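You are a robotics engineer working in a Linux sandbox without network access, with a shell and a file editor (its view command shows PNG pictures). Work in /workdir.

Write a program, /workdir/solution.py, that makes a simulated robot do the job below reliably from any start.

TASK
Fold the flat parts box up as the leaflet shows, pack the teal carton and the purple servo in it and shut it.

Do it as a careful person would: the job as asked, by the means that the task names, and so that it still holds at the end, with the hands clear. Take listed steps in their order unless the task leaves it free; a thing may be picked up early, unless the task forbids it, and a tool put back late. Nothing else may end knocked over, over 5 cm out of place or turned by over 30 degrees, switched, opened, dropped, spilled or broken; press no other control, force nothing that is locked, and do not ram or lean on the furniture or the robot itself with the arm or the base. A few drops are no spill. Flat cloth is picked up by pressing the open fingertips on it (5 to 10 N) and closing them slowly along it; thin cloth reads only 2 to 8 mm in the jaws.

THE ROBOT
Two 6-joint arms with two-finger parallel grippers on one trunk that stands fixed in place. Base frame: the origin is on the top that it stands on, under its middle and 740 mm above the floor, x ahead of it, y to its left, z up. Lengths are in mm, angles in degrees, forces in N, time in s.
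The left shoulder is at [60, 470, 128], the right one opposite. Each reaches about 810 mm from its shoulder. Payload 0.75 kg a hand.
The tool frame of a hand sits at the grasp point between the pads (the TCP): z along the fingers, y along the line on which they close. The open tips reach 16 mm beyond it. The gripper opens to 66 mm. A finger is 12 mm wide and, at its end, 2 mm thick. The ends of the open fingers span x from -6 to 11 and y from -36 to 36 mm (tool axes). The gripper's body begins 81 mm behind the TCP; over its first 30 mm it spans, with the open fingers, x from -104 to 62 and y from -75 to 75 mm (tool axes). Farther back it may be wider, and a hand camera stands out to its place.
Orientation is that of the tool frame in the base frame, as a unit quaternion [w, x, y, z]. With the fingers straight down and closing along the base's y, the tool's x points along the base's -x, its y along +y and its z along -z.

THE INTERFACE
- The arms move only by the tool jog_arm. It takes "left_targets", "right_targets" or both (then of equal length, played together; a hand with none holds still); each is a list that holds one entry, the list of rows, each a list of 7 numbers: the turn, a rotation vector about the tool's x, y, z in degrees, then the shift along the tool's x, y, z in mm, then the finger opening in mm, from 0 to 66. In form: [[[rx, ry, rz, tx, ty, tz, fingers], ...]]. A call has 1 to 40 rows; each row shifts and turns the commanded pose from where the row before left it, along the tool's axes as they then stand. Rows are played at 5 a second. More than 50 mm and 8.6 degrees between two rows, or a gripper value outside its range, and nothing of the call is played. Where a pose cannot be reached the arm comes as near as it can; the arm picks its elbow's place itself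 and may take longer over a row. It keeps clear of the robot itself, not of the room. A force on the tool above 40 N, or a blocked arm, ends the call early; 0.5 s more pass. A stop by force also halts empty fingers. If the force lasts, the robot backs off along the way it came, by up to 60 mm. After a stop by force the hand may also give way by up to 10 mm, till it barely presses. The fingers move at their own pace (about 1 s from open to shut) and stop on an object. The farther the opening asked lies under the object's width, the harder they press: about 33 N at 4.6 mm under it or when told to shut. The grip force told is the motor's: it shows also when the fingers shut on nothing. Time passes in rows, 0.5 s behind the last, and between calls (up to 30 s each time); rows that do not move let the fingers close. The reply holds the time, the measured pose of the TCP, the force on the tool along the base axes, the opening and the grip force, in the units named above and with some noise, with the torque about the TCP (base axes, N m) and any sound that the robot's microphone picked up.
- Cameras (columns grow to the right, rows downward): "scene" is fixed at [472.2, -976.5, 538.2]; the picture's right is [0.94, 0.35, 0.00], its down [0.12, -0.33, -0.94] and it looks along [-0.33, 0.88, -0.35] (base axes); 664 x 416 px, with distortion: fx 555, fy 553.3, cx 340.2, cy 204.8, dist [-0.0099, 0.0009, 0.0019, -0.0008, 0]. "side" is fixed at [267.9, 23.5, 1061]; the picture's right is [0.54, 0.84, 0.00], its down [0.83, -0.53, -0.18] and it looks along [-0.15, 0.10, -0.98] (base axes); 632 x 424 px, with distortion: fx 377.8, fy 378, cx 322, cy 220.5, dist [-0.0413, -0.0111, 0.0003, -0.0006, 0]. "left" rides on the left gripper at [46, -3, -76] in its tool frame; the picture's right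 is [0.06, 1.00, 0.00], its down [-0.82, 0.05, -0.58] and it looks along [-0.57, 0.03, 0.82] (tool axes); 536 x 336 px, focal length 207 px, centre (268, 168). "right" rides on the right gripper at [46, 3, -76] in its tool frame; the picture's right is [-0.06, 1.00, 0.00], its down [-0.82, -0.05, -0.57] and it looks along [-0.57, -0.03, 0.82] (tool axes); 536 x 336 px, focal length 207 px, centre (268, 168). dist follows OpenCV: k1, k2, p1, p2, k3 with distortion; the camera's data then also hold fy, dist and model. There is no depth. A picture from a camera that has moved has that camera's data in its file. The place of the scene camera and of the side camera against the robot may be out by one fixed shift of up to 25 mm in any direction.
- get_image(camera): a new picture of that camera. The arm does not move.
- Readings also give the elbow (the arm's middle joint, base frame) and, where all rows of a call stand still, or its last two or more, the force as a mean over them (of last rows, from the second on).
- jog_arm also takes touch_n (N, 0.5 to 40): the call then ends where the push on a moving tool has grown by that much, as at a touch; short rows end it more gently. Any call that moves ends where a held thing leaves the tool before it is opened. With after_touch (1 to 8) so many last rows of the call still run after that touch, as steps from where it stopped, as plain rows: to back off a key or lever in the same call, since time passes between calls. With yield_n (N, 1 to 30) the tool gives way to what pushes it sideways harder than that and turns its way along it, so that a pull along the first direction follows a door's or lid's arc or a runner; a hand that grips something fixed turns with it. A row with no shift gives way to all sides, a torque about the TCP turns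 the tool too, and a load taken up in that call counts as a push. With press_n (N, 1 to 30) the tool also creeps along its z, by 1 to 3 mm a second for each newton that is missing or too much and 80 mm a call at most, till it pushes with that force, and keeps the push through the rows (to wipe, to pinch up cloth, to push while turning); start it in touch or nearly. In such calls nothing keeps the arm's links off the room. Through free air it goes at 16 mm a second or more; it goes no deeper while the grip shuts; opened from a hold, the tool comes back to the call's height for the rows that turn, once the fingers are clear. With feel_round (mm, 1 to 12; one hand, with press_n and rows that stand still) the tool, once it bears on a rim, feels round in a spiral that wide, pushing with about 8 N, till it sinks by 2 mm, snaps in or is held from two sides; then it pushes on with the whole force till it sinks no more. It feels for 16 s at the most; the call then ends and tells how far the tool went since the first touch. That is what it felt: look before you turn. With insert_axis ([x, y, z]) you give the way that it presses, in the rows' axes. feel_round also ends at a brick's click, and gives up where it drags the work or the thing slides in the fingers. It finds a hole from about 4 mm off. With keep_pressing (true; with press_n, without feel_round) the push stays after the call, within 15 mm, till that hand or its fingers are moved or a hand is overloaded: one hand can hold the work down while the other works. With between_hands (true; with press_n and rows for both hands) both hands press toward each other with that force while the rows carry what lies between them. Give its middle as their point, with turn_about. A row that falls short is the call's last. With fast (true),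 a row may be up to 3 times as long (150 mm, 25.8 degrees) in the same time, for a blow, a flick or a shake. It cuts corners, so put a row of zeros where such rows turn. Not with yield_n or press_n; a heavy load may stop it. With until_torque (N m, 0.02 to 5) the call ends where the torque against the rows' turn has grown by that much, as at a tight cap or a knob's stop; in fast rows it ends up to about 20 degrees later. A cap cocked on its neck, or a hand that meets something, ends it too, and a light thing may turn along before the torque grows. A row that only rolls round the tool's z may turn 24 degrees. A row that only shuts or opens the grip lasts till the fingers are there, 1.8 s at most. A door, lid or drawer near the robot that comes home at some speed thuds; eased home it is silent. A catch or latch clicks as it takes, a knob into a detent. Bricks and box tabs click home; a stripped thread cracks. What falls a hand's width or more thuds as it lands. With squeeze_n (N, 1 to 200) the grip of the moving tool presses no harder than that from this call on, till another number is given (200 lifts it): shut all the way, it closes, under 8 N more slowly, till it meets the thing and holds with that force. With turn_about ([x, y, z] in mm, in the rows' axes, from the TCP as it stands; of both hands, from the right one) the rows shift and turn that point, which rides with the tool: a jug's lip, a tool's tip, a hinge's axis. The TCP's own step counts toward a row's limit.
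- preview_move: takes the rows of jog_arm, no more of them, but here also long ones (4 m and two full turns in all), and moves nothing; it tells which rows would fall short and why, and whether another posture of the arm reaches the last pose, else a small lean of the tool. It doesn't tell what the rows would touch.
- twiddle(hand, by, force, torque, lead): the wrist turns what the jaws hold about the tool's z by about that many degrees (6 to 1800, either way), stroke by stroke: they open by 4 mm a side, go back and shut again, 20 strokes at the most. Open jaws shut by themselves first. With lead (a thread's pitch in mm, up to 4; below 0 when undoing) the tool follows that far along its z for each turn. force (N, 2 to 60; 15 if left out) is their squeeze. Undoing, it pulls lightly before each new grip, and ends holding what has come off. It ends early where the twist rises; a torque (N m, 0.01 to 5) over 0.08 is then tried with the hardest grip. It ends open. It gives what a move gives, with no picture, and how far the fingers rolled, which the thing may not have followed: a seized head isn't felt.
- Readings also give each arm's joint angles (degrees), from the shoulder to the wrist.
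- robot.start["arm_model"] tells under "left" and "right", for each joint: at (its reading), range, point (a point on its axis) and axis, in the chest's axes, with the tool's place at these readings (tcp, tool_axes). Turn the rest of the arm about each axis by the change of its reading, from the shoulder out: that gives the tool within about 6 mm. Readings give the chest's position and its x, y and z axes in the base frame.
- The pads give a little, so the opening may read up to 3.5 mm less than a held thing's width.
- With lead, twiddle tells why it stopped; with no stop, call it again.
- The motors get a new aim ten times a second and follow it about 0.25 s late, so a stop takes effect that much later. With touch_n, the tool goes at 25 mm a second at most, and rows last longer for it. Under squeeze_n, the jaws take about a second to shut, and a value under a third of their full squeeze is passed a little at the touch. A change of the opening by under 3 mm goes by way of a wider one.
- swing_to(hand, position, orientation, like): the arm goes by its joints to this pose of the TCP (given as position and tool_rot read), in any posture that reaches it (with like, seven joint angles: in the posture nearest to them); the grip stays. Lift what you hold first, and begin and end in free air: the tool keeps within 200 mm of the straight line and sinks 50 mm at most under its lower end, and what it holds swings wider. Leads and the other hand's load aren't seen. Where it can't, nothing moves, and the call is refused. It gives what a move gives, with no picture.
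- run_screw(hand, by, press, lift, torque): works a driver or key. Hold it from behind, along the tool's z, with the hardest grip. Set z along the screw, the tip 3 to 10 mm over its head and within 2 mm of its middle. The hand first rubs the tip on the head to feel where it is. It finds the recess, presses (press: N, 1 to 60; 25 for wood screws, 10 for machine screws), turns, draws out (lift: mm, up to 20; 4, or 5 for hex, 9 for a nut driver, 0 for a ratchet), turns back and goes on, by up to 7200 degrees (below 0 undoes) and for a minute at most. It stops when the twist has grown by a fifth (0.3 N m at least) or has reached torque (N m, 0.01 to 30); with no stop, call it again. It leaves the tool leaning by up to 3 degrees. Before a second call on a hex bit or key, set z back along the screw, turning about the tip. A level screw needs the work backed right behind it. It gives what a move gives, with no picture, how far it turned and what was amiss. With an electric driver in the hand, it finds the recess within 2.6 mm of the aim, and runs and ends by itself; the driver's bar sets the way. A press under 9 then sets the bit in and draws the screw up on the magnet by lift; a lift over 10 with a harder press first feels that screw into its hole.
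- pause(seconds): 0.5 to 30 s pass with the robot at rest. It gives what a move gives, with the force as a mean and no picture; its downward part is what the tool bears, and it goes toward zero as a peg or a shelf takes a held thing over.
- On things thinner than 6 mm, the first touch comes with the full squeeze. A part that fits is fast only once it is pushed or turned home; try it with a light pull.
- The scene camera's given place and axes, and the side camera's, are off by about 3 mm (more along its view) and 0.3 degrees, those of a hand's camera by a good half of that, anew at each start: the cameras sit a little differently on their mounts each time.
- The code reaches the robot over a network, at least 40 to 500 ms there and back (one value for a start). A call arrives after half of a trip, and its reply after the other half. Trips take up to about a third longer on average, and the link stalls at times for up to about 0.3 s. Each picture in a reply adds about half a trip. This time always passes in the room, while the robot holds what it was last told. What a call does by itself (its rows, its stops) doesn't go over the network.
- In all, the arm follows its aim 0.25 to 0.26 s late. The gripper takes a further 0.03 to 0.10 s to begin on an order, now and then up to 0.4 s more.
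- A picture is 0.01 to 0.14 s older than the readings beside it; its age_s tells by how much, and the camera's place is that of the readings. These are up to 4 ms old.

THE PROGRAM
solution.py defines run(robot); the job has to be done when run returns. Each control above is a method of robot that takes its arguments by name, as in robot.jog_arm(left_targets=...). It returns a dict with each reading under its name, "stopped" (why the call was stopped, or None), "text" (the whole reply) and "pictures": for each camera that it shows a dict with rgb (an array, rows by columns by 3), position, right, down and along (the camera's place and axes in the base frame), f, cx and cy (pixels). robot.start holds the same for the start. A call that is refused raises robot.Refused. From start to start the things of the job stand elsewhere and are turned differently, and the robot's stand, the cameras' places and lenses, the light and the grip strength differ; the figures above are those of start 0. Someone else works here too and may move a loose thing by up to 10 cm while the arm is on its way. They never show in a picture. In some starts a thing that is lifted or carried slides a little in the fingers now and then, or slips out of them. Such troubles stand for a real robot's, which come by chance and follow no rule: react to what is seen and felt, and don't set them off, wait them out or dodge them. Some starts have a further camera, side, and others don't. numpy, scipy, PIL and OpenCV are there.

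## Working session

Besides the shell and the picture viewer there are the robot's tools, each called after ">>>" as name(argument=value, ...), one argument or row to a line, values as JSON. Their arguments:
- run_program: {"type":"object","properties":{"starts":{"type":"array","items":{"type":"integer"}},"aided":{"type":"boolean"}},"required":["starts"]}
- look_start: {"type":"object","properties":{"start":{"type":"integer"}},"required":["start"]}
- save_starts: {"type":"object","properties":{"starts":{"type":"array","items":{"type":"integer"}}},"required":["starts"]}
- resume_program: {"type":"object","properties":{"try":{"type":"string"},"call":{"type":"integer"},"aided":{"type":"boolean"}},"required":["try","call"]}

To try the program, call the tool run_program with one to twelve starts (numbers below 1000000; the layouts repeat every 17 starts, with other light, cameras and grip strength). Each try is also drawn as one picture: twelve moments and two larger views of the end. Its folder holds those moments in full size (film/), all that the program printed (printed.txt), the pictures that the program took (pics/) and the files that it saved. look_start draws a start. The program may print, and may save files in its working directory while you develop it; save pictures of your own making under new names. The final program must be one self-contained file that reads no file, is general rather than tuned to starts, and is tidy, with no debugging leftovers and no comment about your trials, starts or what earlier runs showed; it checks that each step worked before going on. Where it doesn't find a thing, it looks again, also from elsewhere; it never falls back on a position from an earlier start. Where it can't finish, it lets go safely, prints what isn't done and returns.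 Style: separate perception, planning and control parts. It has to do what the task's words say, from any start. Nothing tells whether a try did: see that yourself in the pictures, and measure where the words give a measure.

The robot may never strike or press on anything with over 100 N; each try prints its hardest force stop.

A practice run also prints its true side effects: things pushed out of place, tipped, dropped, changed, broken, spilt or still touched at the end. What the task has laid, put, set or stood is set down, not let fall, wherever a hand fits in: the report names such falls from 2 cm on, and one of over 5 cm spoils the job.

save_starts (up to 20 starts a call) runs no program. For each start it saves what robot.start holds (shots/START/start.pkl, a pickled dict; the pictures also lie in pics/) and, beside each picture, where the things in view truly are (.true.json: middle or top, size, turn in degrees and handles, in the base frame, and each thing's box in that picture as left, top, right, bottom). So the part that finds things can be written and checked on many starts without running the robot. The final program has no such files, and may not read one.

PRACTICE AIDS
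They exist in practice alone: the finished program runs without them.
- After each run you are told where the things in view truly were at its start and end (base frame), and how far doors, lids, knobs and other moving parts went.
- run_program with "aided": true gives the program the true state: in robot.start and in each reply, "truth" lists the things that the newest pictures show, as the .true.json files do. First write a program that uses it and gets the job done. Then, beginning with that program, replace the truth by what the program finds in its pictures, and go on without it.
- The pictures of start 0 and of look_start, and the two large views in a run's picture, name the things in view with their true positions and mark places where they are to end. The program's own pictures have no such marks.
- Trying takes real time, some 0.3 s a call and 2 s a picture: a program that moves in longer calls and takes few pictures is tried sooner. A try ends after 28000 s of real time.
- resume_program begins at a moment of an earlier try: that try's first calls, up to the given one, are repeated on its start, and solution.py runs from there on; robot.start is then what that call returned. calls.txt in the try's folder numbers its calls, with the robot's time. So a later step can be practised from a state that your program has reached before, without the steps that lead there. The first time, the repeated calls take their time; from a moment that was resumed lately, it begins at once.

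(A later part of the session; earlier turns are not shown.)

```bash
cd /workdir; cp -r src tmp/src_084; wc -l src/*; cat src/s_lid.py
```

```text
    91 src/a_geometry.py
   106 src/b_model.py
   449 src/c_tracker.py
    79 src/d_items.py
   219 src/m_control.py
   222 src/p_plan.py
   194 src/q_pack.py
   402 src/r_fold.py
   422 src/s_lid.py
    42 src/t_job.py
  2226 total


MIDDLE = (170, 25)  # the station where both hands reach the lid


class Closing(Bench):
    """Back wall, wings, flap and lid."""

    def on_front_wall(self, hand, z, opening, frame=None):
        return self.at((0, -78, z), self.across(hand), opening, frame=frame)

    def fetch_tray(self, hand, height):
        """Grip the tray by its front wall and bring it to the middle of the table."""
        arms, station = self.arms, self.station(*MIDDLE)
        self.hover(hand, lambda: self.on_front_wall(hand, 115, OPEN), height=height)
        arms.settle(hand, self.on_front_wall(hand, 80, 36))
        arms.follow(hand, [self.on_front_wall(hand, 27, 36)], step=15)
        arms.move(hand, [Pose(None, 0), STILL])
        self.dev(hand)
        if not 4 < arms.opening(hand) < 16 or self.tip(hand)[2] > 45:
            arms.move(hand, [Pose(None, 36), STILL])
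            raise Snag("the fingers missed the front wall")
        arms.follow(hand, [self.on_front_wall(hand, 28, 0, station)] * 2, step=15)
        self.tracker.place_box(*station.origin[:2], heading(station.axes[:, 0]), 6, 3)

    def tray_is_centred(self):
        station = self.station(*MIDDLE)
        x, y, _ = station.origin - self.tracker.box().origin
        return abs(self.askew(station)) < 7 and abs(x) < 16 and abs(y) < 25

    def centre_tray(self, attempt):
        self.fetch_tray(self.far, 130)
        self.arms.move(self.far, [Pose(None, 36), STILL])
        self.arms.lift(self.far, 130, OPEN)
        self.survey_lid()
        return attempt > 0 or self.tray_is_centred()

    def rock_tray(self, attempt):
        """Rock the tray back by its front wall, so that the table creases the back wall."""
        hand, arms, tracker = self.near, self.arms, self.tracker

        def tipped(angle):
            axes = turn(-angle * X)
            tray = self.station(*MIDDLE).carry(Frame(axes, WALL_Y * Y - axes @ (WALL_Y * Y)))
            return self.on_front_wall(hand, 26, 0, tray)

        self.fetch_tray(hand, 200 if attempt else 115)
        arms.move(hand, [tipped(a) for a in range(7, 85, 7)], step=20)
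        self.dev(hand)
        arms.wait(10)
        arms.move(hand, [tipped(a) for a in range(70, 9, -10)], step=25)
        arms.move(hand, [tipped(0), STILL], step=6)
        arms.move(hand, [Pose(None, 36), STILL])
        arms.lift(hand, 150, OPEN)
        tracker.loosen_box(8, 3)
        tracker.expect("lid", 3, 3)
        tracker.doubt("back", -2, 60, 22)
        self.hover(hand, lambda: self.at((0, 60, 190), self.across(hand), OPEN))
        tracker.expect("back", tracker.angle("back"), 3)
        return tracker.angle("back") > 7

    def tip_tray(self):
        self.arms.travel(self.far, self.overview(self.far, 200, 275, 180))
        self.let_go(self.near)
        self.insist(self.near, "the back wall does not rise", self.rock_tray)

    def hold_floor(self):
        if self.is_packed(CARTON):
            self.hold(self.far, 0, -52, self.axes(self.far, 0, -4), opening=46, newtons=22)
        else:
            self.hold(self.far, 0, -8, self.across(self.far, -10), opening=46, newtons=24)

    def on_flap(self, hand, back, lid, flap, opening=0, y=316, lean=None, x=0):
        """A grip on the flap's free edge. With `lean`, the hand leans so instead of along the flap."""
        flap = flap if lean is None else 90 - lean - back - lid
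        return self.riding("flap", (x, y, 1.5), self.across(hand, 90), opening, {"back": back, "lid": lid, "flap": flap})

    def steer_lid(self, attempt):
        """Take the lid by its flap and steer it: first the lid's crease, then the back wall."""
        hand, arms, tracker = self.near, self.arms, self.tracker

        def reach_for(short):
            angle = min(90, lean + self.slope())
            tool = self.riding("flap", (x, 318, 1.5), self.across(hand, angle), OPEN, {"flap": 0}).frame
            deeper = np.clip(tool(Z * TIP)[2] - 16, 0, 23 * (1 - sin(angle)))
            return Pose(Frame(tool.axes, tool((deeper - short) * Z)), OPEN)

        def over_crease():
            tool = reach_for(0).frame
            bent = folded(tracker.angle("back"), tracker.angle("lid"), y=318, lean=min(lean, 90 - self.slope()))
            return Pose(Frame(tool.axes, vec(*bent.frame.origin[:2], tool.origin[2])))

        def check_grip():
            if arms.opening(hand) < 1:
                arms.move(hand, [Pose(None, OPEN), STILL])
                raise Snag("the flap is not in the fingers")

        def folded(back, lid, flap=0, **options):
            return self.on_flap(hand, back, lid, flap, x=x, **options)

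        x, lean = 0, 24
        self.hover(hand, lambda: reach_for(75), height=280 if attempt else 250)
        for x, lean in ((0, 24), (25 * self.lane, 22), (45 * self.lane, 18), (54 * self.lane, 14), (56 * self.lane, 8)):
            if arms.reaches(hand, [reach_for(55), reach_for(-8)]):
                break
        log('   flap grip', x, lean)
        arms.settle(hand, reach_for(55), tolerance=5)
        arms.move(hand, [reach_for(0), over_crease(), Pose(None, 0), STILL], step=15)
        self.dev(hand)
        check_grip()
        arms.move(hand, [folded(*folds) for folds in ((22, 45), (16, 75), (10, 98))] + [STILL] * 15, step=12)
        self.dev(hand)
        check_grip()
        arms.move(hand, [folded(*folds, lean=-8) for folds in ((35, 62), (60, 40), (80, 28), (93, 21))]
                  + [STILL] * 20, step=12)
        self.dev(hand)
        check_grip()
        arms.wait(6)
        arms.move(hand, [folded(70, 32, lean=-8), folded(46, 44, 8), Pose(None, OPEN), STILL,
                         folded(46, 44, opening=OPEN, y=375), STILL], step=15)
        tracker.loosen_box(4, 2)
        tracker.expect("back", 46, 4)
        tracker.doubt("lid", -20, 75, 47)
        tracker.expect("flap", 0, 3)
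        return self.measure(hand, "lid") > 30

    def raise_lid(self, attempt):
        if attempt:
            self.review_lid()
            if self.lid_stands():
                return True
        if self.far not in self.arms.pressing:
            self.hold_floor()
        return self.steer_lid(attempt)

    def raise_back_wall(self):
        self.arms.travel(self.near, self.at((0, 270, 260), self.across(self.near, 15), OPEN), height=260)
        self.insist(self.near, "the lid does not rise", self.raise_lid, attempts=4, height=300)

    def by_wing(self, s, angle, depth, y, opening=OPEN, lead=0.0):
        """Fingers that point down the raised lid, this far out on a wing folded by `angle`."""
        way, facing = (vec(s * cos(a), 0, sin(a)) for a in (angle, angle + lead))
        axes = np.column_stack([-facing, np.cross(Y, facing), -Y])
        return self.riding("lid", vec(s * WING_X, y, BOARD / 2) + depth * way, axes, opening, {})

    def over_wing(self, s):
        return self.by_wing(s, 70, 43, 345)

    def sight_wing(self, s, likely):
        """After work on a wing, find it and the lid again from above."""
        tracker, name = self.tracker, ("wing", s)
        back, lid = tracker.angle("back"), tracker.angle("lid")
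        self.arms.move(self.near, [self.over_wing(s), STILL], step=20)
        tracker.loosen_box(4, 2)
        tracker.expect("flap", tracker.angle("flap"), 4)
        tracker.doubt(name, 0, 110, likely)
        folds = [(back + sag, lid - sag + tilt) for sag in (-8, -1, 6) for tilt in (-4, 4)]
        tracker.choose(self.arms.shot(self.near), [{"back": (b, 3), "lid": (a, 3)} for b, a in folds])
        tracker.expect(name, tracker.angle(name), 4)

    def twist_wing(self, s):
        """Grip the wing and turn it about its crease."""
        hand, arms, start = self.near, self.arms, self.tracker.angle(("wing", s))

        def grip(angle, opening, y=249, lead=0.0):
            return self.by_wing(s, angle, 43, y, opening, lead)

        arms.move(hand, [grip(start, OPEN, 340)], free=True)
        arms.settle(hand, grip(start, 50, 300), tolerance=4)
        arms.follow(hand, [grip(start, 50)], step=15)
        arms.move(hand, [Pose(None, 0), STILL])
        arms.move(hand, [grip(a, 0, lead=a / 7) for a in range(16, 122, 15) if a > start] + [STILL] * 4, step=12)
        self.dev(hand)
        arms.move(hand, [grip(a, 0) for a in (110, 95, 80, 70)] + [Pose(None, 26), STILL, grip(70, 26, 330)], step=15)
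        self.sight_wing(s, 68)

    def hem_wing(self, s, gap):
        """Take lid and wing between the fingers and pinch their crease nearly flat."""
        hand, arms = self.near, self.arms
        start = np.clip(self.tracker.angle(("wing", s)), 65, 90)

        def jaws(angle, depth, opening=OPEN, y=252):
            return self.by_wing(s, 90 + angle / 2, depth, y, opening)

        arms.settle(hand, jaws(start, -22, y=352), tolerance=4)
        arms.move(hand, [jaws(start, -22, y=300), jaws(start, -14), jaws(start, 6)], step=15)
        arms.follow(hand, [jaws(start + 10, 22), jaws(105, 29, 56), jaws(125, 33, 40), jaws(145, 35, 27),
                           jaws(160, 36, gap)], most=(10, 6, 10))
        arms.move(hand, [Pose(None, gap)] + [STILL] * 12)
        self.dev(hand)
        arms.move(hand, [jaws(135, 32, 44), STILL, jaws(105, 20), jaws(90, -10), jaws(90, -16, y=350)], step=15)
        self.sight_wing(s, 94)

    def slope(self):
        return self.tracker.angle("back") + self.tracker.angle("lid")

    def lid_stands(self):
        return self.slope() > 62 and self.tracker.angle("back") > 26

    def fold_wing(self, s, gap, attempt):
        name = ("wing", s)
        self.hover(self.near, lambda: self.over_wing(s), height=280)
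        if self.tracker.angle(name) < 45:
            self.twist_wing(s)
        if self.tracker.angle(name) >= 45:
            self.hem_wing(s, gap - 2 * attempt)
        return attempt > 0 or not 45 <= self.tracker.angle(name) < 86

    def watching(self):
        """A pose from which the far hand sees the whole box from the front."""
        return self.at((0, -135, 165), self.axes(self.far, 0, -40), OPEN)

    def survey_lid(self):
        """Measure back wall, lid and wings anew from the front."""
        hand, tracker, wings = self.far, self.tracker, [("wing", s) for s in (-1, 1)]
        self.arms.travel(hand, self.watching())
        tracker.loosen_box(8, 2)
        tracker.expect("flap", tracker.angle("flap"), 5)
        before = {name: tracker.angle(name) for name in wings}
        for name in wings:
            tracker.doubt(name, -3, 110, before[name])
        guesses = [{name: (tracker.angle(name), 2.5) for name in ("back", "lid")}]
        guesses += [{"back": (back, 4), "lid": (lid, 4)} for back in range(4, 55, 12)
                    for lid in range(-10, 56, 13)]
        tracker.choose(self.arms.shot(hand), guesses, enough=0.42)
        self.hover(hand, lambda: self.at((0, -35, 215), self.axes(hand, 0, -42), OPEN))
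        for name in wings:
            tracker.expect(name, min(tracker.angle(name), before[name] + 2), 3)
        self.dev(hand)

    def behind_lid(self, y, z):
        return self.at((0, y, z), self.across(self.near, 30), OPEN)

    def review_lid(self):
        """Take both hands off, measure the lid and put the tray back if it has been shoved."""
        self.arms.travel(self.near, self.behind_lid(200, 250), height=290)
        self.let_go(self.far)
        self.survey_lid()
        if not self.tray_is_centred():
            self.insist(self.far, "the tray cannot be put straight", self.centre_tray)

    def at_hinge(self, back, lid, gap=0.0, up=0.0):
        """The upper finger on the lid near its hinge, the lower one ready behind the back wall."""
        tip = self.on_panel("lid", (0, LID_Y + 27, 0), back=back, lid=lid) + (0, gap, up)
        return self.at(tip, self.across(self.near, 51), 36, -Y)

    def behind_hinge(self, gap, up):
        return self.at_hinge(self.tracker.angle("back"), self.tracker.angle("lid"), gap, up)

    def fold_wings(self):
        """Fold both wings so far that they will come down between the sides."""
        for gap in (15, 13, 12, 11):
            if not self.lid_stands():
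                self.insist(self.near, "the lid does not rise", self.raise_lid, height=300)
            if self.far not in self.arms.pressing:
                self.hold_floor()
            for s in self.splayed_wings(84):
                self.insist(self.near, "a wing of the lid is not folded", self.fold_wing, s, gap, height=300)
            self.review_lid()
            if self.lid_stands() and not self.splayed_wings(84):
                return
        if self.splayed_wings(76) or not self.lid_stands():
            raise Unfinished("the wings of the lid do not stay folded")

    def splayed_wings(self, least):
        return [s for s in (-1, 1) if self.tracker.angle(("wing", s)) < least]

    def back_up_hinge(self):
        hand, arms = self.near, self.arms
        self.tracker.loosen_folds(2)
        self.hover(self.far, self.watching)
        _, y, z = self.on_panel("flap", (0, FLAP_EDGE, 0), flap=-20)
        arms.move(hand, [self.at((0, y + 35, z + up), self.across(hand, lean), 36, -Y) for up, lean in ((35, 30), (-45, 40))],
                  step=15)
        arms.move(hand, [self.behind_hinge(45, 55), self.behind_hinge(25, 2)], step=15)
        arms.follow(hand, [self.behind_hinge(8, 0), self.behind_hinge(0, 0)], most=(6, 6, 8))
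        self.dev(hand)

    def twist_flap(self, attempt):
        hand, arms, tracker = self.far, self.arms, self.tracker
        self.hover(hand, lambda: self.at((0, -40, 230), self.across(hand, -45), OPEN), height=200)
        back, lid, start = (tracker.angle(name) for name in ("back", "lid", "flap"))
        lean = -max(38, back + lid + start - 90)

        def reach_for(y, short):
            pose = self.riding("flap", (0, y, 1.5), self.across(hand, back + lid + start + lean), OPEN, {})
            return Pose(Frame(pose.frame.axes, pose.frame(-short * Z)))

        arms.move(hand, [reach_for(322, 70), STILL], step=20)
        arms.follow(hand, [reach_for(322, 35), reach_for(316, 0)], step=12)
        self.dev(hand)
        arms.move(hand, [self.on_flap(hand, back, lid, 0, lean=lean), STILL], step=5)
        self.dev(hand)
        way = np.linspace((lid, lean), (66 - 5 * attempt - back, -105), 7)
        arms.move(hand, [self.on_flap(hand, back, led_back, 0, lean=leaning) for led_back, leaning in way], step=10)
        self.dev(hand)
        arms.wait(6)
        lid = min(lid, 88 - back)
        arms.move(hand, [self.on_flap(hand, back, lid - less, a) for less, a in ((10, 105), (5, 85), (2, 68))]
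                  + [Pose(None, 46), STILL, self.on_flap(hand, back, lid, 66, 46, 375)], step=12)
        tracker.loosen_box(10, 3)
        tracker.loosen_folds(2)
        tracker.doubt("flap", -5, 100, 64)
        arms.travel(hand, self.watching(), height=200)
        self.flap_rest = self.measure(hand, "flap")
        return self.flap_rest > 54 - 6 * attempt

    def bend_flap(self):
        self.back_up_hinge()
        self.insist(self.far, "the lid's flap is not folded", self.twist_flap, height=260)

    def front_finger(self, y, z, opening=36):
        """Low and from the front; turned so that the far wrist does not come to lie straight."""
        turned = np.clip(self.askew(self.station(*MIDDLE)) * self.lane, 0, 10) * self.lane
        return self.at((0, y, z), turn(turned * Z) @ self.axes(self.far, 0, -55), opening)

    def lower_lid(self):
        """The far hand stops the tray; the near one rights the back wall and tips the lid."""
        hand, arms, tracker = self.near, self.arms, self.tracker
        arms.move(self.far, [self.front_finger(-135, 90)], step=20)
        arms.settle(self.far, self.front_finger(-105, 46), tolerance=4)
        arms.follow(self.far, [self.front_finger(-85, 46)])
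        arms.follow(hand, [self.at_hinge(back, 52) for back in (55, 66, 76)], most=(6, 8, 8))
        self.dev(hand)
        for _ in range(3):
            rest = self.tip(hand)[1] - 58
            if rest < 9 or arms.move(hand, [arms.shifted(hand, tracker.box().axes @ Y * -rest)], step=2, touch_n=16):
                break
        self.dev(hand)
        log('   front finger', ii(self.tip(self.far)))
        tracker.state[:3] += tracker.box().axes @ Y * np.clip(self.tip(self.far)[1] + 86.5, -10, 10)
        tracker.covered += [("ear", s, 1) for s in (-1, 1)]
        tracker.expect("back", 88, 2)
        wall = self.tip(hand, Y)[1] - 1
        arms.move(hand, [Pose(None, 64), STILL])
        arms.follow(hand, [self.at((0, wall, 51), self.across(hand, lean), 64, Y) for lean in (48, 43, 39)],
                    most=(4, 5, 8))
        arms.move(self.far, [self.front_finger(-110, 50), self.front_finger(-135, 80)], step=15)
        tracker.state[:3] += tracker.box().axes @ Y * (self.tip(hand, Y)[1] - wall - 4)
        tracker.loosen_box(6, 1)
        self.dev(hand)

    def watch_lid(self):
        """Take the far hand back and look how lid and flap stand; gives the lid's slope."""
        hand, tracker = self.far, self.tracker
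        self.arms.travel(hand, self.watching(), height=150)
        tracker.loosen_box(5, 1.5)
        shot = self.arms.shot(hand)
        folds = [(back, lid, self.flap_rest) for back, lid in ((18, 38), (32, 46), (45, 48), (66, 52), (86, 40))]
        folds += [(86, lid, flap) for lid in (49, 57, 65, 73) for flap in (self.flap_rest, 38, 12)]
        if not contents_show(shot, tracker.box().relative(tracker.camera(shot))):
            folds += [(86, 73, 100), (87, 81, 94), (88, 90, 88)]
        tracker.choose(shot, [{"back": (back, 3), "lid": (lid, 3), "flap": (flap, 5)} for back, lid, flap in folds])
        self.dev(hand)
        return self.slope()

    def push_flap_in(self, attempt):
        """One finger takes the lid down while the other bends the flap in behind the front wall."""
        hand, arms, tracker = self.far, self.arms, self.tracker

        def astride(slope, flap, reach=32):
            folds = {"lid": slope - tracker.angle("back"), "flap": flap}
            upper = self.on_panel("lid", (0, FLAP_Y - 26, 0), **folds)
            lower = self.on_panel("flap", (0, FLAP_Y + reach, 0), **folds)
            lean = -heading((upper - lower)[1:])
            return self.at((upper + lower) / 2, self.across(hand, lean), norm(upper - lower))

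        self.hover(hand, lambda: self.at((0, -55, 185), self.across(hand, -14), OPEN), height=185)
        rest, bent = tracker.angle("flap"), 107 + 5 * attempt
        arms.move(hand, [self.at((0, -50, 160), self.across(hand, -12), 56), STILL], step=15)
        arms.follow(hand, [astride(slope, rest) for slope in (149, 154, 156)], most=(6, 4, 14))
        self.dev(hand)
        arms.follow(hand, [astride(157, 82), astride(157, 100), astride(159, bent)], step=4, most=(6, 4, 14))
        self.dev(hand)
        arms.follow(hand, [astride(163, bent), astride(167, bent - 2)], step=4, most=(6, 4, 14))
        self.dev(hand)
        arms.follow(hand, [astride(167, 72, 28)], step=4, most=(6, 4, 14))
        self.dev(hand)
        arms.move(hand, [arms.shifted(hand, tracker.box().axes @ vec(0, -12, 30))], step=10)
        return self.watch_lid() > 162 and tracker.angle("flap") > 78

    def release_hinge(self):
        if self.tip(self.near)[2] < 110:
            self.arms.move(self.near, [self.arms.shifted(self.near, self.tracker.box().axes @ vec(0, 70, 25))], step=8)

    def open_again(self):
        """Let the lid spring up, bend its flap anew and bring it down again."""
        self.release_hinge()
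        self.arms.move(self.near, [self.behind_lid(190, 170), self.behind_lid(200, 250), STILL], step=20, free=True)
        self.flap_rest = self.tracker.angle("flap")
        self.watch_lid()
        if not self.lid_stands():
            self.insist(self.near, "the lid does not rise", self.raise_lid, height=300)
            self.review_lid()
        self.bend_flap()
        self.lower_lid()
        self.watch_lid()

    def tuck_flap(self):
        def tuck(attempt):
            if self.slope() < 126 or self.tracker.angle("flap") < 46 or attempt == 3:
                self.open_again()
            return self.push_flap_in(min(attempt, 2))

        self.watch_lid()
        self.insist(self.far, "the flap is not tucked in", tuck, attempts=5)

    def press_lid(self, attempt):
        hand, arms, tracker = self.far, self.arms, self.tracker
        axes = self.axes(hand, 0, -25)
        arms.settle(hand, self.at((0, -58, 125), axes, 36), tolerance=4)
        arms.follow(hand, [self.at((0, -58, z), axes, 36) for z in (90, 78, 68, 62 - 2 * attempt)], step=5)
        self.dev(hand)
        self.release_hinge()
        arms.lift(self.near, 170)
        arms.wait(3)
        arms.lift(hand, 115)
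        return self.watch_lid() > 175

    def shut_lid(self):
        self.insist(self.far, "the lid is not shut", self.press_lid)
        self.dev(self.far)
```

```bash
cd /workdir; cat src/t_job.py; cat dev/C; cat dev/hook.py
```

```text
class Job(Packing, Folding, Closing):
    def steps(self):
        return [("find the box and the two items", self.survey),
                ("clear the work place", self.clear_work_place),
                ("fold the sides up", self.fold_sides),
                ("turn the back ears in", self.fold_back_ears),
                ("turn the front ears in", self.fold_front_ears),
                ("raise the front wall", self.fold_front),
                ("square the sides", self.advance),
                ("click the inner wall home", self.tuck_inner_wall),
                ("crease the back wall", self.tip_tray),
                ("raise the lid", self.raise_back_wall),
                ("fold the lid's wings", self.fold_wings),
                ("pack the carton and the servo", self.pack),
                ("fold the lid's flap", self.bend_flap),
                ("lower the lid", self.lower_lid),
                ("tuck the flap in", self.tuck_flap),
                ("shut the lid", self.shut_lid)]

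    def withdraw(self):
        """Set down what is held, let go and get both hands clear."""
        if self.carried:
            self.set_down()
        for hand in HANDS:
            if self.arms.opening(hand) < 20 and hand not in self.arms.pressing:
                self.arms.move(hand, [Pose(None, 30), STILL])
            self.arms.lift(hand, max(170, self.arms.tool(hand).origin[2] + 40))


def run(robot):
    job = Job(robot, robot.start)
    steps = job.steps()
    for number, (title, step) in enumerate(steps):
        try:
            step()
        except (Unfinished, robot.Refused) as trouble:
            job.withdraw()
            print(f"Stopped: {trouble}. Not done:", "; ".join(title for title, _ in steps[number:]))
            return
        print(f"{job.arms.reading['time']:4.0f} s  done: {title}")
#!/bin/bash
# compact log: dev/C RUNGLOB [from-stage]
for r in /workdir/runs/$1*; do echo "# $(basename $r)"; sed -n "/== ${2:-}/,\$p" $r/log.txt | sed 's/  */ /g; s/ [es][-+][-+]*=[-0-9]*\(\/[-0-9]*\)\?\(\[[-0-9]*\]\)\?//g' | cut -c1-${W:-150} | head -${N:-200}; done
exec(open('/workdir/dev/lib.py').read())
import builtins,copy
_lf=open('log.txt','a')
def log(*a): builtins.print(*a,file=_lf,flush=True)
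def ii(v): return '('+' '.join('%.0f'%a for a in v)+')'
class Counter:
    def __init__(s,r,n=0): s.r=r; s.n=n; s.last=None; s.Refused=r.Refused; s.start=r.start
    def __getattr__(s,k):
        f=getattr(s.r,k)
        def g(**kw):
            s.n+=1; s.last=f(**kw)
            if s.last.get('stopped'): log(f'   !{s.n}',s.last['stopped'][:60])
            for l in s.last['text'].split('\n'):
                if any(w in l.lower() for w in('sound','click','heard','thud')): log('   SOUND',l[:100])
            return s.last
        return g
G={'job':None,'k':0,'shot':None}
_move=Arms.move
def move(self,hand,poses,**kw):
    ok=_move(self,hand,poses,**kw); r=self.reading; j=G['job']
    fr=sys._getframe(1)
    while fr.f_code.co_name in("press","follow","travel","settle","carry"): fr=fr.f_back
    who=fr.f_code.co_name+str(fr.f_lineno)
    extra=[l[:110] for l in r['text'].split('\n') if not l.startswith(('time','left_','right_','chest','left joints','right joints','stopped in','stops so far'))]
    quiet=G.get('quiet') or fr.f_code.co_name in('travel','settle','lift','hold')+G.get('mute',())
    if not quiet or not ok or extra:
        B=j.tracker.box(); lag=(tool_frame(r,hand).origin-self.aim[hand].origin)@B.axes
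        log(f"#{self.robot.n} {who} {'N' if hand==j.near else 'F'} {ii(j.tip(hand))} lag{ii(lag)} F{ii(self.force(hand)@B.axes)} g{self.opening(hand):.0f}", '' if ok else 'q'+ii(np.array(r[hand+'_joint angles'])[[0,1,3,4,5,6]]),(r['stopped'] or '')[:70],*extra)
    if not ok:
        G['fails']=G.get('fails',0)+1
        if G['fails']>G.get('maxfails',1): raise RuntimeError('dev: too many failed moves')
    return ok
Arms.move=move
_shot=Arms.shot
def shot(self,hand):
    s=_shot(self,hand); G['k']+=1; r=self.robot.last; s.truth=r.get('truth'); s.k=G['k']
    pickle.dump(dict(cam=hand,pic=r['pictures'][hand],truth=s.truth,r={k:v for k,v in self.reading.items() if k not in('pictures','text')},prior=(self.tracker.state.copy(),self.tracker.covariance.copy()),votes=copy.deepcopy(self.tracker.votes),cov=list(self.tracker.covered),me=list(self.mount_errors[hand])),open(f"shot{G['k']:03d}.pkl",'wb'))
    return s
Arms.shot=shot
_correct=Tracker.correct
def correct(self,s,*a,**k):
    before=self.state.copy(); opened=list(self.votes); ok=_correct(self,s,*a,**k); b,ang=truth_of(s.truth); st=self.state
    cv2.imwrite(f"ov{s.k:03d}.jpg",overlay(self,s))
    if G.get('cheat',0)>1 and b and norm(st[:2]-b['centre'][:2])>8: log('  CHEATPOS',ii(st[[0,1,5]])); self.state[:2]=b['centre'][:2]; self.state[self.ERROR[s.hand][:3]]=before[self.ERROR[s.hand][:3]]
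    old=G.setdefault('ang',{}); txt=[]
    for n in NAMES[1:]:
        e=self.angle(n); t=ang.get(n)
        if t is None:
            if abs(e-old.get(n,0))>2.5: txt.append(f"{short(n)}~{e:.0f}"); old[n]=e
        elif abs(t-old.get(n,0))>2.5 or abs(t-e)>4 or n in opened:
            txt.append(f"{short(n)}={t:.0f}/{e:.0f}"+(f"[{self.margins.get(n,0):.0f}]" if n in opened else '')); old[n]=t
        if t is not None:
            G.setdefault('true',{})[n]=t
            if G.get('cheat') and n not in self.votes and abs(t-e)>G.get('tol',6): self.assume([18+NAMES.index(n)],t,2)
    if not(G.get('quiet') and ok and not txt): log(f"  L{s.k}{s.hand[0]} {'' if ok else 'LOST'} {self.quality[0]:.0f}/{self.quality[1]} {ii(st[[0,1,5]])}",('T'+ii([*b['centre'][:2],b['yaw']])+(f" tilt{b['tilt']}" if b['tilt'] else '')) if b else '',*txt)
    return ok
Tracker.correct=correct
def peek(j,*cams):
    for c in cams:
        r=j.arms.robot.get_image(camera=c); b,ang=truth_of(r.get('truth'))
        log('  peek',c,b and (ii([*b['centre'],b['yaw']]),b['tilt']),*[f"{short(n)}={t:.0f}" for n,t in ang.items() if abs(t)>1])
def begin(robot,resume=None):
    if resume:
        d=pickle.load(open(glob.glob('/workdir/runs/'+resume[0]+'*')[0]+f'/state_{resume[1]}.pkl','rb'))
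        c=Counter(robot,d['n']); r=c.pause(seconds=.5); j=Job(c,r); j.__dict__.update(d['job']); j.sightings={a:Sighting(*b) for a,b in j.sightings.items()}; j.tracker.covered=d.get('cov',[])
        j.tracker.state,j.tracker.covariance=d['T']; j.arms.asked=d['asked']; j.arms.mount_errors=d['me']; j.arms.pressing=d.get('pressing',{j.far:25})
        for h in HANDS:
            j.arms.aim[h]=Frame(*d['aim'][h]); off=j.arms.aim[h].relative(tool_frame(r,h))
            if norm(off.origin)>14 or norm(rotation_vector(off.axes))>4: log('reaim',h,ii(off.origin),ii(rotation_vector(off.axes))); j.arms.aim[h]=tool_frame(r,h)
    else:
        c=Counter(robot); j=Job(c,robot.start)
    G['job']=j; return j
def from_truth(j):
    b,_=truth_of(j.arms.robot.start['truth']); j.tracker.place_box(*b['centre'][:2],b['yaw'],4,2)
    j.lane=np.sign(b['centre'][1]); j.near,j.far=HANDS if j.lane>0 else HANDS[::-1]
    g=j.arms.goal(j.far); j.arms.move(j.far,[Pose(Frame(g.axes,vec(220,-j.lane*260,220)))],free=True)
def stages(j,*names):
    for n in names:
        a=j.arms; log(f"== {n} call {a.robot.n} t{a.reading['time']:.0f}")
        pickle.dump(dict(sig=(a.reading['time'],list(a.reading['left_position'])+list(a.reading['right_position'])),n=a.robot.n,job={k:({a:tuple(b) for a,b in v.items()} if k=='sightings' else v) for k,v in j.__dict__.items() if k not in('arms','tracker')},T=(j.tracker.state,j.tracker.covariance),cov=j.tracker.covered,asked=a.asked,me=a.mount_errors,pressing=a.pressing,aim={h:tuple(a.aim[h]) for h in HANDS}),open(f'state_{n}.pkl','wb'))
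        if n=='end': break
        try: getattr(j,n)()
        except Unfinished as e: log('UNFINISHED',e); break

_measure=Job.measure
def measure(self,hand,name,*a,**k):
    e=_measure(self,hand,name,*a,**k); t=G.get('true',{}).get(name)
    if G.get('cheat') and t is not None and abs(t-e)>6:
        log('  CHEAT',short(name),round(e),t); self.tracker.expect(name,t,2); e=t
    return e
Job.measure=measure

def true_angle(j,name,cam='scene'):
    r=j.arms.robot.get_image(camera=cam); return truth_of(r.get('truth'))[1].get(name)

def dev(self,hand): now(self,hand)
Job.dev=dev

_pick=Job.pick_up_edge
def pick(self,*a,**k):
    r=_pick(self,*a,**k); log(f'  picked {r:.0f}'); return r
Job.pick_up_edge=pick

def resync(j):
    A={}; B=None
    for c in('scene','left','right'):
        b,ang=truth_of(j.arms.robot.get_image(camera=c).get('truth')); A.update(ang); B=b or B
    j.tracker.place_box(*B['centre'][:2],B['yaw'],3,1)
    for n,t in A.items(): j.tracker.assume([18+NAMES.index(n)],t,2)
    G['ang']=dict(A); G['nowang']=dict(A)
    log('  resync',ii([*B['centre'],B['yaw']]),*[f"{short(n)}={t:.0f}" for n,t in A.items() if abs(t)>1])
def now(j,cam='scene'):
    b,ang=truth_of(j.arms.robot.get_image(camera=cam).get('truth')); old=G.setdefault('nowang',{})
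    log('  now',b and 'T'+ii([*b['centre'],b['yaw'],b['tilt']]),*[f"{short(n)}={t:.0f}" for n,t in ang.items() if abs(t-old.get(n,0))>1.5]); old.update(ang)
    return b,ang
def reaim(j):
    for h in HANDS: j.arms.aim[h]=tool_frame(j.arms.reading,h)
def ee(j,txt,hand=None,names=(('side',-1),('side',1),('ear',-1,-1),('ear',1,-1),'front','top','inner')):
    hand=hand or j.far; a=j.arms; B=j.tracker.box()
    b,ang=truth_of(a.robot.get_image(camera=hand).get('truth'))
    log(txt,'t%.0f'%a.reading['time'],*[f"{short(n)}={ang[n]:.0f}" for n in names if n in ang],ii(j.tip(hand)),'F'+ii(a.force(hand)@B.axes),'g%.0f/%.0f'%(a.opening(hand),a.reading[hand+'_gripper_force']),'lean'+ii(np.degrees(np.arcsin(-(B.axes.T@a.tool(hand).axes[:,2])[:2]))),b and 'T'+ii([*b['centre'],b['yaw'],b['tilt']]))

def true_item(shot,item):
    return [ii([*t['centre'],t['yaw'],t['tilt']]) for t in (shot.truth or []) if t['name']==item.name]
def dev(self,hand):
    fr=sys._getframe(1); n=fr.f_code.co_name
    names=('back','lid','flap',('wing',-1),('wing',1)) if n in vars(Closing) else (('side',-1),('side',1),('ear',-1,-1),('ear',1,-1),'front','top','inner') if n!='fold_ear' else (('side',fr.f_locals['s']),fr.f_locals['name'])
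    ee(self,'  >'+n[:6]+str(fr.f_lineno),hand,names if n not in('raise_front_wall','close_double_wall','tip_inner_wall','seat_tabs') or G.get('allnames') else names[4:])
Job.dev=dev
ALL=['survey','clear_work_place','fold_sides','fold_back_ears','fold_front_ears','fold_front','advance','tuck_inner_wall','tip_tray','raise_back_wall','fold_wings','pack','bend_flap','lower_lid','tuck_flap','shut_lid']
def span(a='survey',b='shut_lid'): return ALL[ALL.index(a):ALL.index(b)+1]+['end']
def true_box():
    b,_=truth_of(G['job'].arms.robot.last.get('truth')); return b and 'T'+ii([*b['centre'][:2],b['yaw']])
def auto(robot):
    """resume from whichever saved state matches the moment"""
    best=None
    for f in glob.glob('/workdir/runs/*/state_*.pkl'):
        if int(f.split('/')[3][:3])<66: continue
        d=pickle.load(open(f,'rb'))
        if 'sig' in d: e=abs(d['sig'][0]-robot.start['time'])/20+norm(np.subtract(d['sig'][1],robot.start['left_position']+robot.start['right_position']))
        else: e=10+sum(norm(d['aim'][h][1]-robot.start[h+'_position']) for h in HANDS)
        if best is None or e<best[0]: best=(e,f)
    log('auto',best); p=best[1].split('/'); st=p[4][6:-4]
    return begin(robot,(p[3],st)),st

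_choose=Tracker.choose
def choose(self,s,guesses,**kw):
    names=list(guesses[0])+list(self.votes); _choose(self,s,guesses,**kw); b,ang=truth_of(s.truth); cv2.imwrite(f"ov{s.k:03d}.jpg",overlay(self,s))
    log(f"  C{s.k}{s.hand[0]}",ii(self.state[[0,1,5]]),('T'+ii([*b['centre'][:2],b['yaw']])) if b else '',*[f"{short(n)}={ang.get(n,-99):.0f}/{self.angle(n):.0f}" for n in names])
Tracker.choose=choose
```

```bash
cd /workdir; for r in runs/084*; do echo $r $(grep "==" $r/log.txt | awk '{printf "%s ", $5}'); grep "UNF\|SNAG\|peek" $r/log.txt; done; W=170 dev/C 084_start109 bend_flap | grep -v "^#[0-9]" | head -90
```

```text
runs/084_start100 t0 t7 t41 t188 t228 t296 t340 t357 t410 t455 t504 t616 t673 t714 t736 t804 t829
  peek scene ('(161 13 2 -177)', 0) top=82 front=90 inner=98 back=88 flap=86 e--=90 e-+=90 e+-=90 e++=90 lid=94 w-=92 s-=91
runs/084_start102 t0 t7 t39 t293 t333 t400 t445 t462 t518 t564 t612 t742 t799 t844 t867 t935
UNFINISHED the lid is not shut
  peek scene ('(153 -8 2 -2)', 0) top=80 flap=88 front=90 inner=99 back=88 e--=90 e+-=90 e++=90 e-+=90 lid=92 w-=94 s-=90
runs/084_start103 t0 t7 t12 t279 t316 t386 t428 t444 t488 t534 t584 t748 t805 t848 t868 t934 t958
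  peek scene ('(178 -19 2 180)', 0) back=88 top=82 e++=90 e-+=90 flap=89 front=90 inner=97 lid=91 e--=90 w+=97 w-=94 s+=90
runs/084_start109 t0 t7 t36 t289 t326 t392 t434 t450 t500 t544 t590 t699 t757 t800 t822
UNFINISHED the lid's flap is not folded
  peek scene ('(202 77 2 171)', 0) flap=-22 lid=34 w+=90 w-=94 top=93 s-=91 e-+=90 inner=86 front=90 e--=90 e++=91
runs/084_start110 t0 t7 t21 t360 t401 t499 t547 t564
UNFINISHED the tabs of the inner wall are not home
  peek scene ('(160 -118 7 177)', 4) s+=91 e++=87 inner=74 top=15 front=52 e+-=88 e--=89 back=4 e-+=91 s-=92 w+=1
runs/084_start111 t0 t7 t46 t374 t412 t508 t552 t569 t614 t660 t706 t818 t876 t919 t940 t972 t998
  peek scene ('(162 -13 2 178)', 0) top=81 back=88 front=90 inner=98 flap=87 e+-=90 e-+=90 e++=90 e--=90 lid=93 w+=93 s+=90
runs/084_start86 t0 t7 t13 t288 t328 t394 t442 t461 t524 t573 t625 t751 t815 t863 t889 t925 t953
  peek scene ('(184 -9 2 -178)', 0) top=84 back=88 front=90 inner=96 flap=86 e++=90 e-+=90 e--=90 e+-=90 lid=94 w+=91 w-=92
runs/084_start94 t0 t7 t46 t286 t322 t392 t436 t453 t507 t552 t599 t712 t771 t811 t831 t1163 t1188
  peek scene ('(200 -62 2 175)', 0) top=85 back=88 e-+=90 flap=89 front=90 lid=91 inner=94 e++=90 e--=90 w-=91 s-=91 w+=91
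# 084_start109
== bend_flap call 499 t757
 L71l 110/214 (165 -25 179) T(166 -29 179) flap=-12/5
 >back_u2039 t770 back=37 lid=34 flap=-12 w-=94 w+=91 (1 153 45) F(2 7 2) g36/0 lean(-1 51) T(166 -29 2 179 0)
 L72l 62/123 (165 -25 179) T(166 -29 179) e+-~87 flap=-12/5
 >twist_2053 t780 back=38 lid=34 flap=-12 w-=94 w+=91 (-0 182 208) F(0 -3 2) g66/0 lean(-0 -38) T(166 -29 2 179 0)
 >twist_2055 t781 back=19 lid=35 flap=-10 w-=94 w+=91 (2 171 177) F(-7 29 5) g0/24 lean(-1 -37) T(173 41 2 177 0)
 >twist_2058 t785 back=19 lid=34 flap=-10 w-=94 w+=91 (2 169 164) F(3 -10 6) g0/23 lean(-0 -76) T(173 41 2 177 0)
 L73l 41/199 (165 -45 178) T(179 40 176) back=22/33 lid=31/34 flap=-12/100[-0]
== lower_lid call 520 t800
 !525 stopped in row 3 (left hand): the force on the tool passed i
 >lower_2086 t811 back=35 lid=37 w+=91 (0 91 67) F(1 8 1) g36/0 lean(-0 51) T(183 20 2 178 0)
 >lower_2091 t816 back=57 lid=44 w+=91 (1 59 68) F(1 9 3) g36/0 lean(-0 51) T(183 20 2 178 0)
 front finger (-5 -85 55)
 >lower_2103 t822 back=60 lid=47 w+=91 (-1 47 73) F(3 6 1) g64/0 lean(-0 39) T(184 40 2 178 0)
== tuck_flap call 537 t822
 choose [('(32 121)', '(92 54 98)'), ('(33 133)', '(83 64 99)'), ('(32 128)', '(87 61 98)')]
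 C74l (174 -48 178) T(184 40 178) back=60/92 lid=47/54 flap=-12/98
 >watch_2116 t824 back=60 lid=47 flap=-12 w-=94 w+=91 (9 -146 161) F(3 -6 -3) g66/0 lean(-0 -39) T(184 40 2 178 0)
 L75l 22/103 (178 -67 178) T(186 43 177) e+-~87 top=85/82 inner=95/102 back=59/92 lid=44/55 flap=-14/105
 >push_f2134 t840 back=44 lid=46 flap=-13 w-=94 w+=91 (1 -52 101) F(-4 13 -1) g38/0 lean(-0 -34) T(196 59 2 171 0)
 >push_f2136 t843 back=44 lid=46 flap=-13 w-=94 w+=91 (-0 -52 93) F(-4 11 -2) g37/0 lean(-1 -39) T(196 59 2 171 0)
 >push_f2138 t846 back=44 lid=46 flap=-13 w-=94 w+=91 (-0 -56 81) F(-3 7 -0) g38/0 lean(-0 -47) T(196 59 2 171 0)
 >push_f2140 t848 back=44 lid=46 flap=-13 w-=94 w+=91 (-2 -69 81) F(4 -11 -1) g46/0 lean(0 -25) T(196 59 2 171 0)
 choose [('(28 129)', '(90 69 41)'), ('(29 137)', '(90 68 98)'), ('(29 137)', '(93 64 97)')]
 C76l (176 -87 174) T(196 59 171) back=44/90 lid=46/69 flap=-13/41
 >watch_2116 t853 back=45 lid=46 flap=-13 w-=94 w+=91 (8 -154 167) F(-5 10 1) g66/0 lean(3 -40) T(196 59 2 171 0)
 choose [('(23 128)', '(86 72 98)'), ('(25 145)', '(91 71 18)'), ('(22 133)', '(88 75 15)')]
 C77l (170 -86 174) T(196 59 171) back=-99/86 lid=35/72 flap=-13/98
 >watch_2116 t867 lid=35 flap=-13 w-=94 w+=91 (-4 -138 166) F(6 -6 -2) g66/0 lean(-0 -39) T(196 59 2 171 0)
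 L78l 25/123 (169 -88 173) T(196 59 171) front=90/85 inner=95/103 back~87 lid=35/71 flap=-13/98
 !569 stopped in row 7 (right hand): the held thing left the tool;
 >back_u2039 t888 back=1 lid=31 flap=-19 w-=94 w+=91 (-2 72 57) F(1 2 5) g36/0 lean(0 51) T(188 87 2 173 0)
 L79l LOST 5/66 (169 -88 173) T(188 87 173) e+-~87 front~85 inner=95/103 back=1/87 lid=31/71 flap=-19/98
 L80l 14/69 (170 -84 173) T(188 87 173) front~78 inner=95/103 back=1/87 lid=31/71 flap=-19/98
 L81l 18/96 (188 -87 171) T(188 87 173) inner=95/103 back=1/84 lid=31/73 flap=-19/98
 !579 stopped in row 10 (left hand): the arm was blocked (hand on 
 !580 stopped in row 3 (left hand): the arm was blocked (hand on s
 !581 stopped in row 3 (left hand): the arm was blocked (forearm o
 >twist_2053 t903 back=-0 lid=34 flap=-25 w-=94 w+=91 (8 -58 182) F(0 -0 -2) g66/0 lean(-0 -60) T(191 80 2 173 0)
 !583 stopped in row 3 (left hand): the arm was blocked (forearm o
 >twist_2055 t904 back=0 lid=36 flap=-31 w-=94 w+=91 (3 -64 198) F(0 -2 0) g0/22 lean(-1 -55) T(197 76 2 172 0)
 !585 stopped in row 3 (left hand): the arm was blocked (forearm o
 >twist_2058 t906 back=0 lid=39 flap=-38 w-=94 w+=91 (-3 -73 215) F(-1 0 0) g0/22 lean(-1 -50) T(202 71 2 171 0)
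 L82l 27/111 (182 -89 172) T(202 77 171) front=90/82 top=93/85 inner=86/105 back=0/84 lid=34/73 flap=-22/-4[-1]
 L83l 13/62 (201 -95 171) T(202 77 171) front~82 top=93/85 inner=86/105 back=0/85 lid=34/72 flap=-22/-6
 >twist_2053 t933 back=0 lid=34 flap=-22 w-=94 w+=91 (1 -77 130) F(6 -7 1) g66/0 lean(-0 -61) T(202 77 2 171 0)
 >twist_2055 t935 back=0 lid=34 flap=-22 w-=94 w+=91 (-0 -75 131) F(0 -2 2) g0/21 lean(-0 -61) T(202 77 2 171 0)
 >twist_2058 t942 back=0 lid=34 flap=-22 w-=94 w+=91 (-0 139 183) F(6 -11 5) g0/22 lean(0 -76) T(202 77 2 171 0)
 L84l 38/112 (184 -87 177) T(202 77 171) s+~97 front=90/83 top=93/86 inner=86/104 back=0/82 lid=34/70 flap=-22/-5[-1]
 L85l 19/83 (206 -79 175) T(202 77 171) front~84 top=93/86 inner=86/104 back=0/84 lid=34/67 flap=-22/-8
 >twist_2053 t967 back=0 lid=34 flap=-22 w-=94 w+=90 (0 -67 148) F(5 -8 1) g65/0 lean(-0 -52) T(202 77 2 171 0)
 >twist_2055 t968 back=0 lid=34 flap=-22 w-=94 w+=90 (0 -66 149) F(0 -1 1) g0/0 lean(-0 -52) T(202 77 2 171 0)
 >twist_2058 t975 back=0 lid=34 flap=-22 w-=94 w+=90 (-1 150 177) F(5 -13 4) g0/23 lean(0 -77) T(202 77 2 171 0)
 L86l 35/107 (193 -82 174) T(202 77 171) s+~99 front=90/84 top=93/86 inner=86/104 back=0/84 lid=34/66 flap=-22/-4[0]
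UNFINISHED the lid's flap is not folded
 peek scene ('(202 77 2 171)', 0) flap=-22 lid=34 w+=90 w-=94 top=93 inner=86 front=90
```

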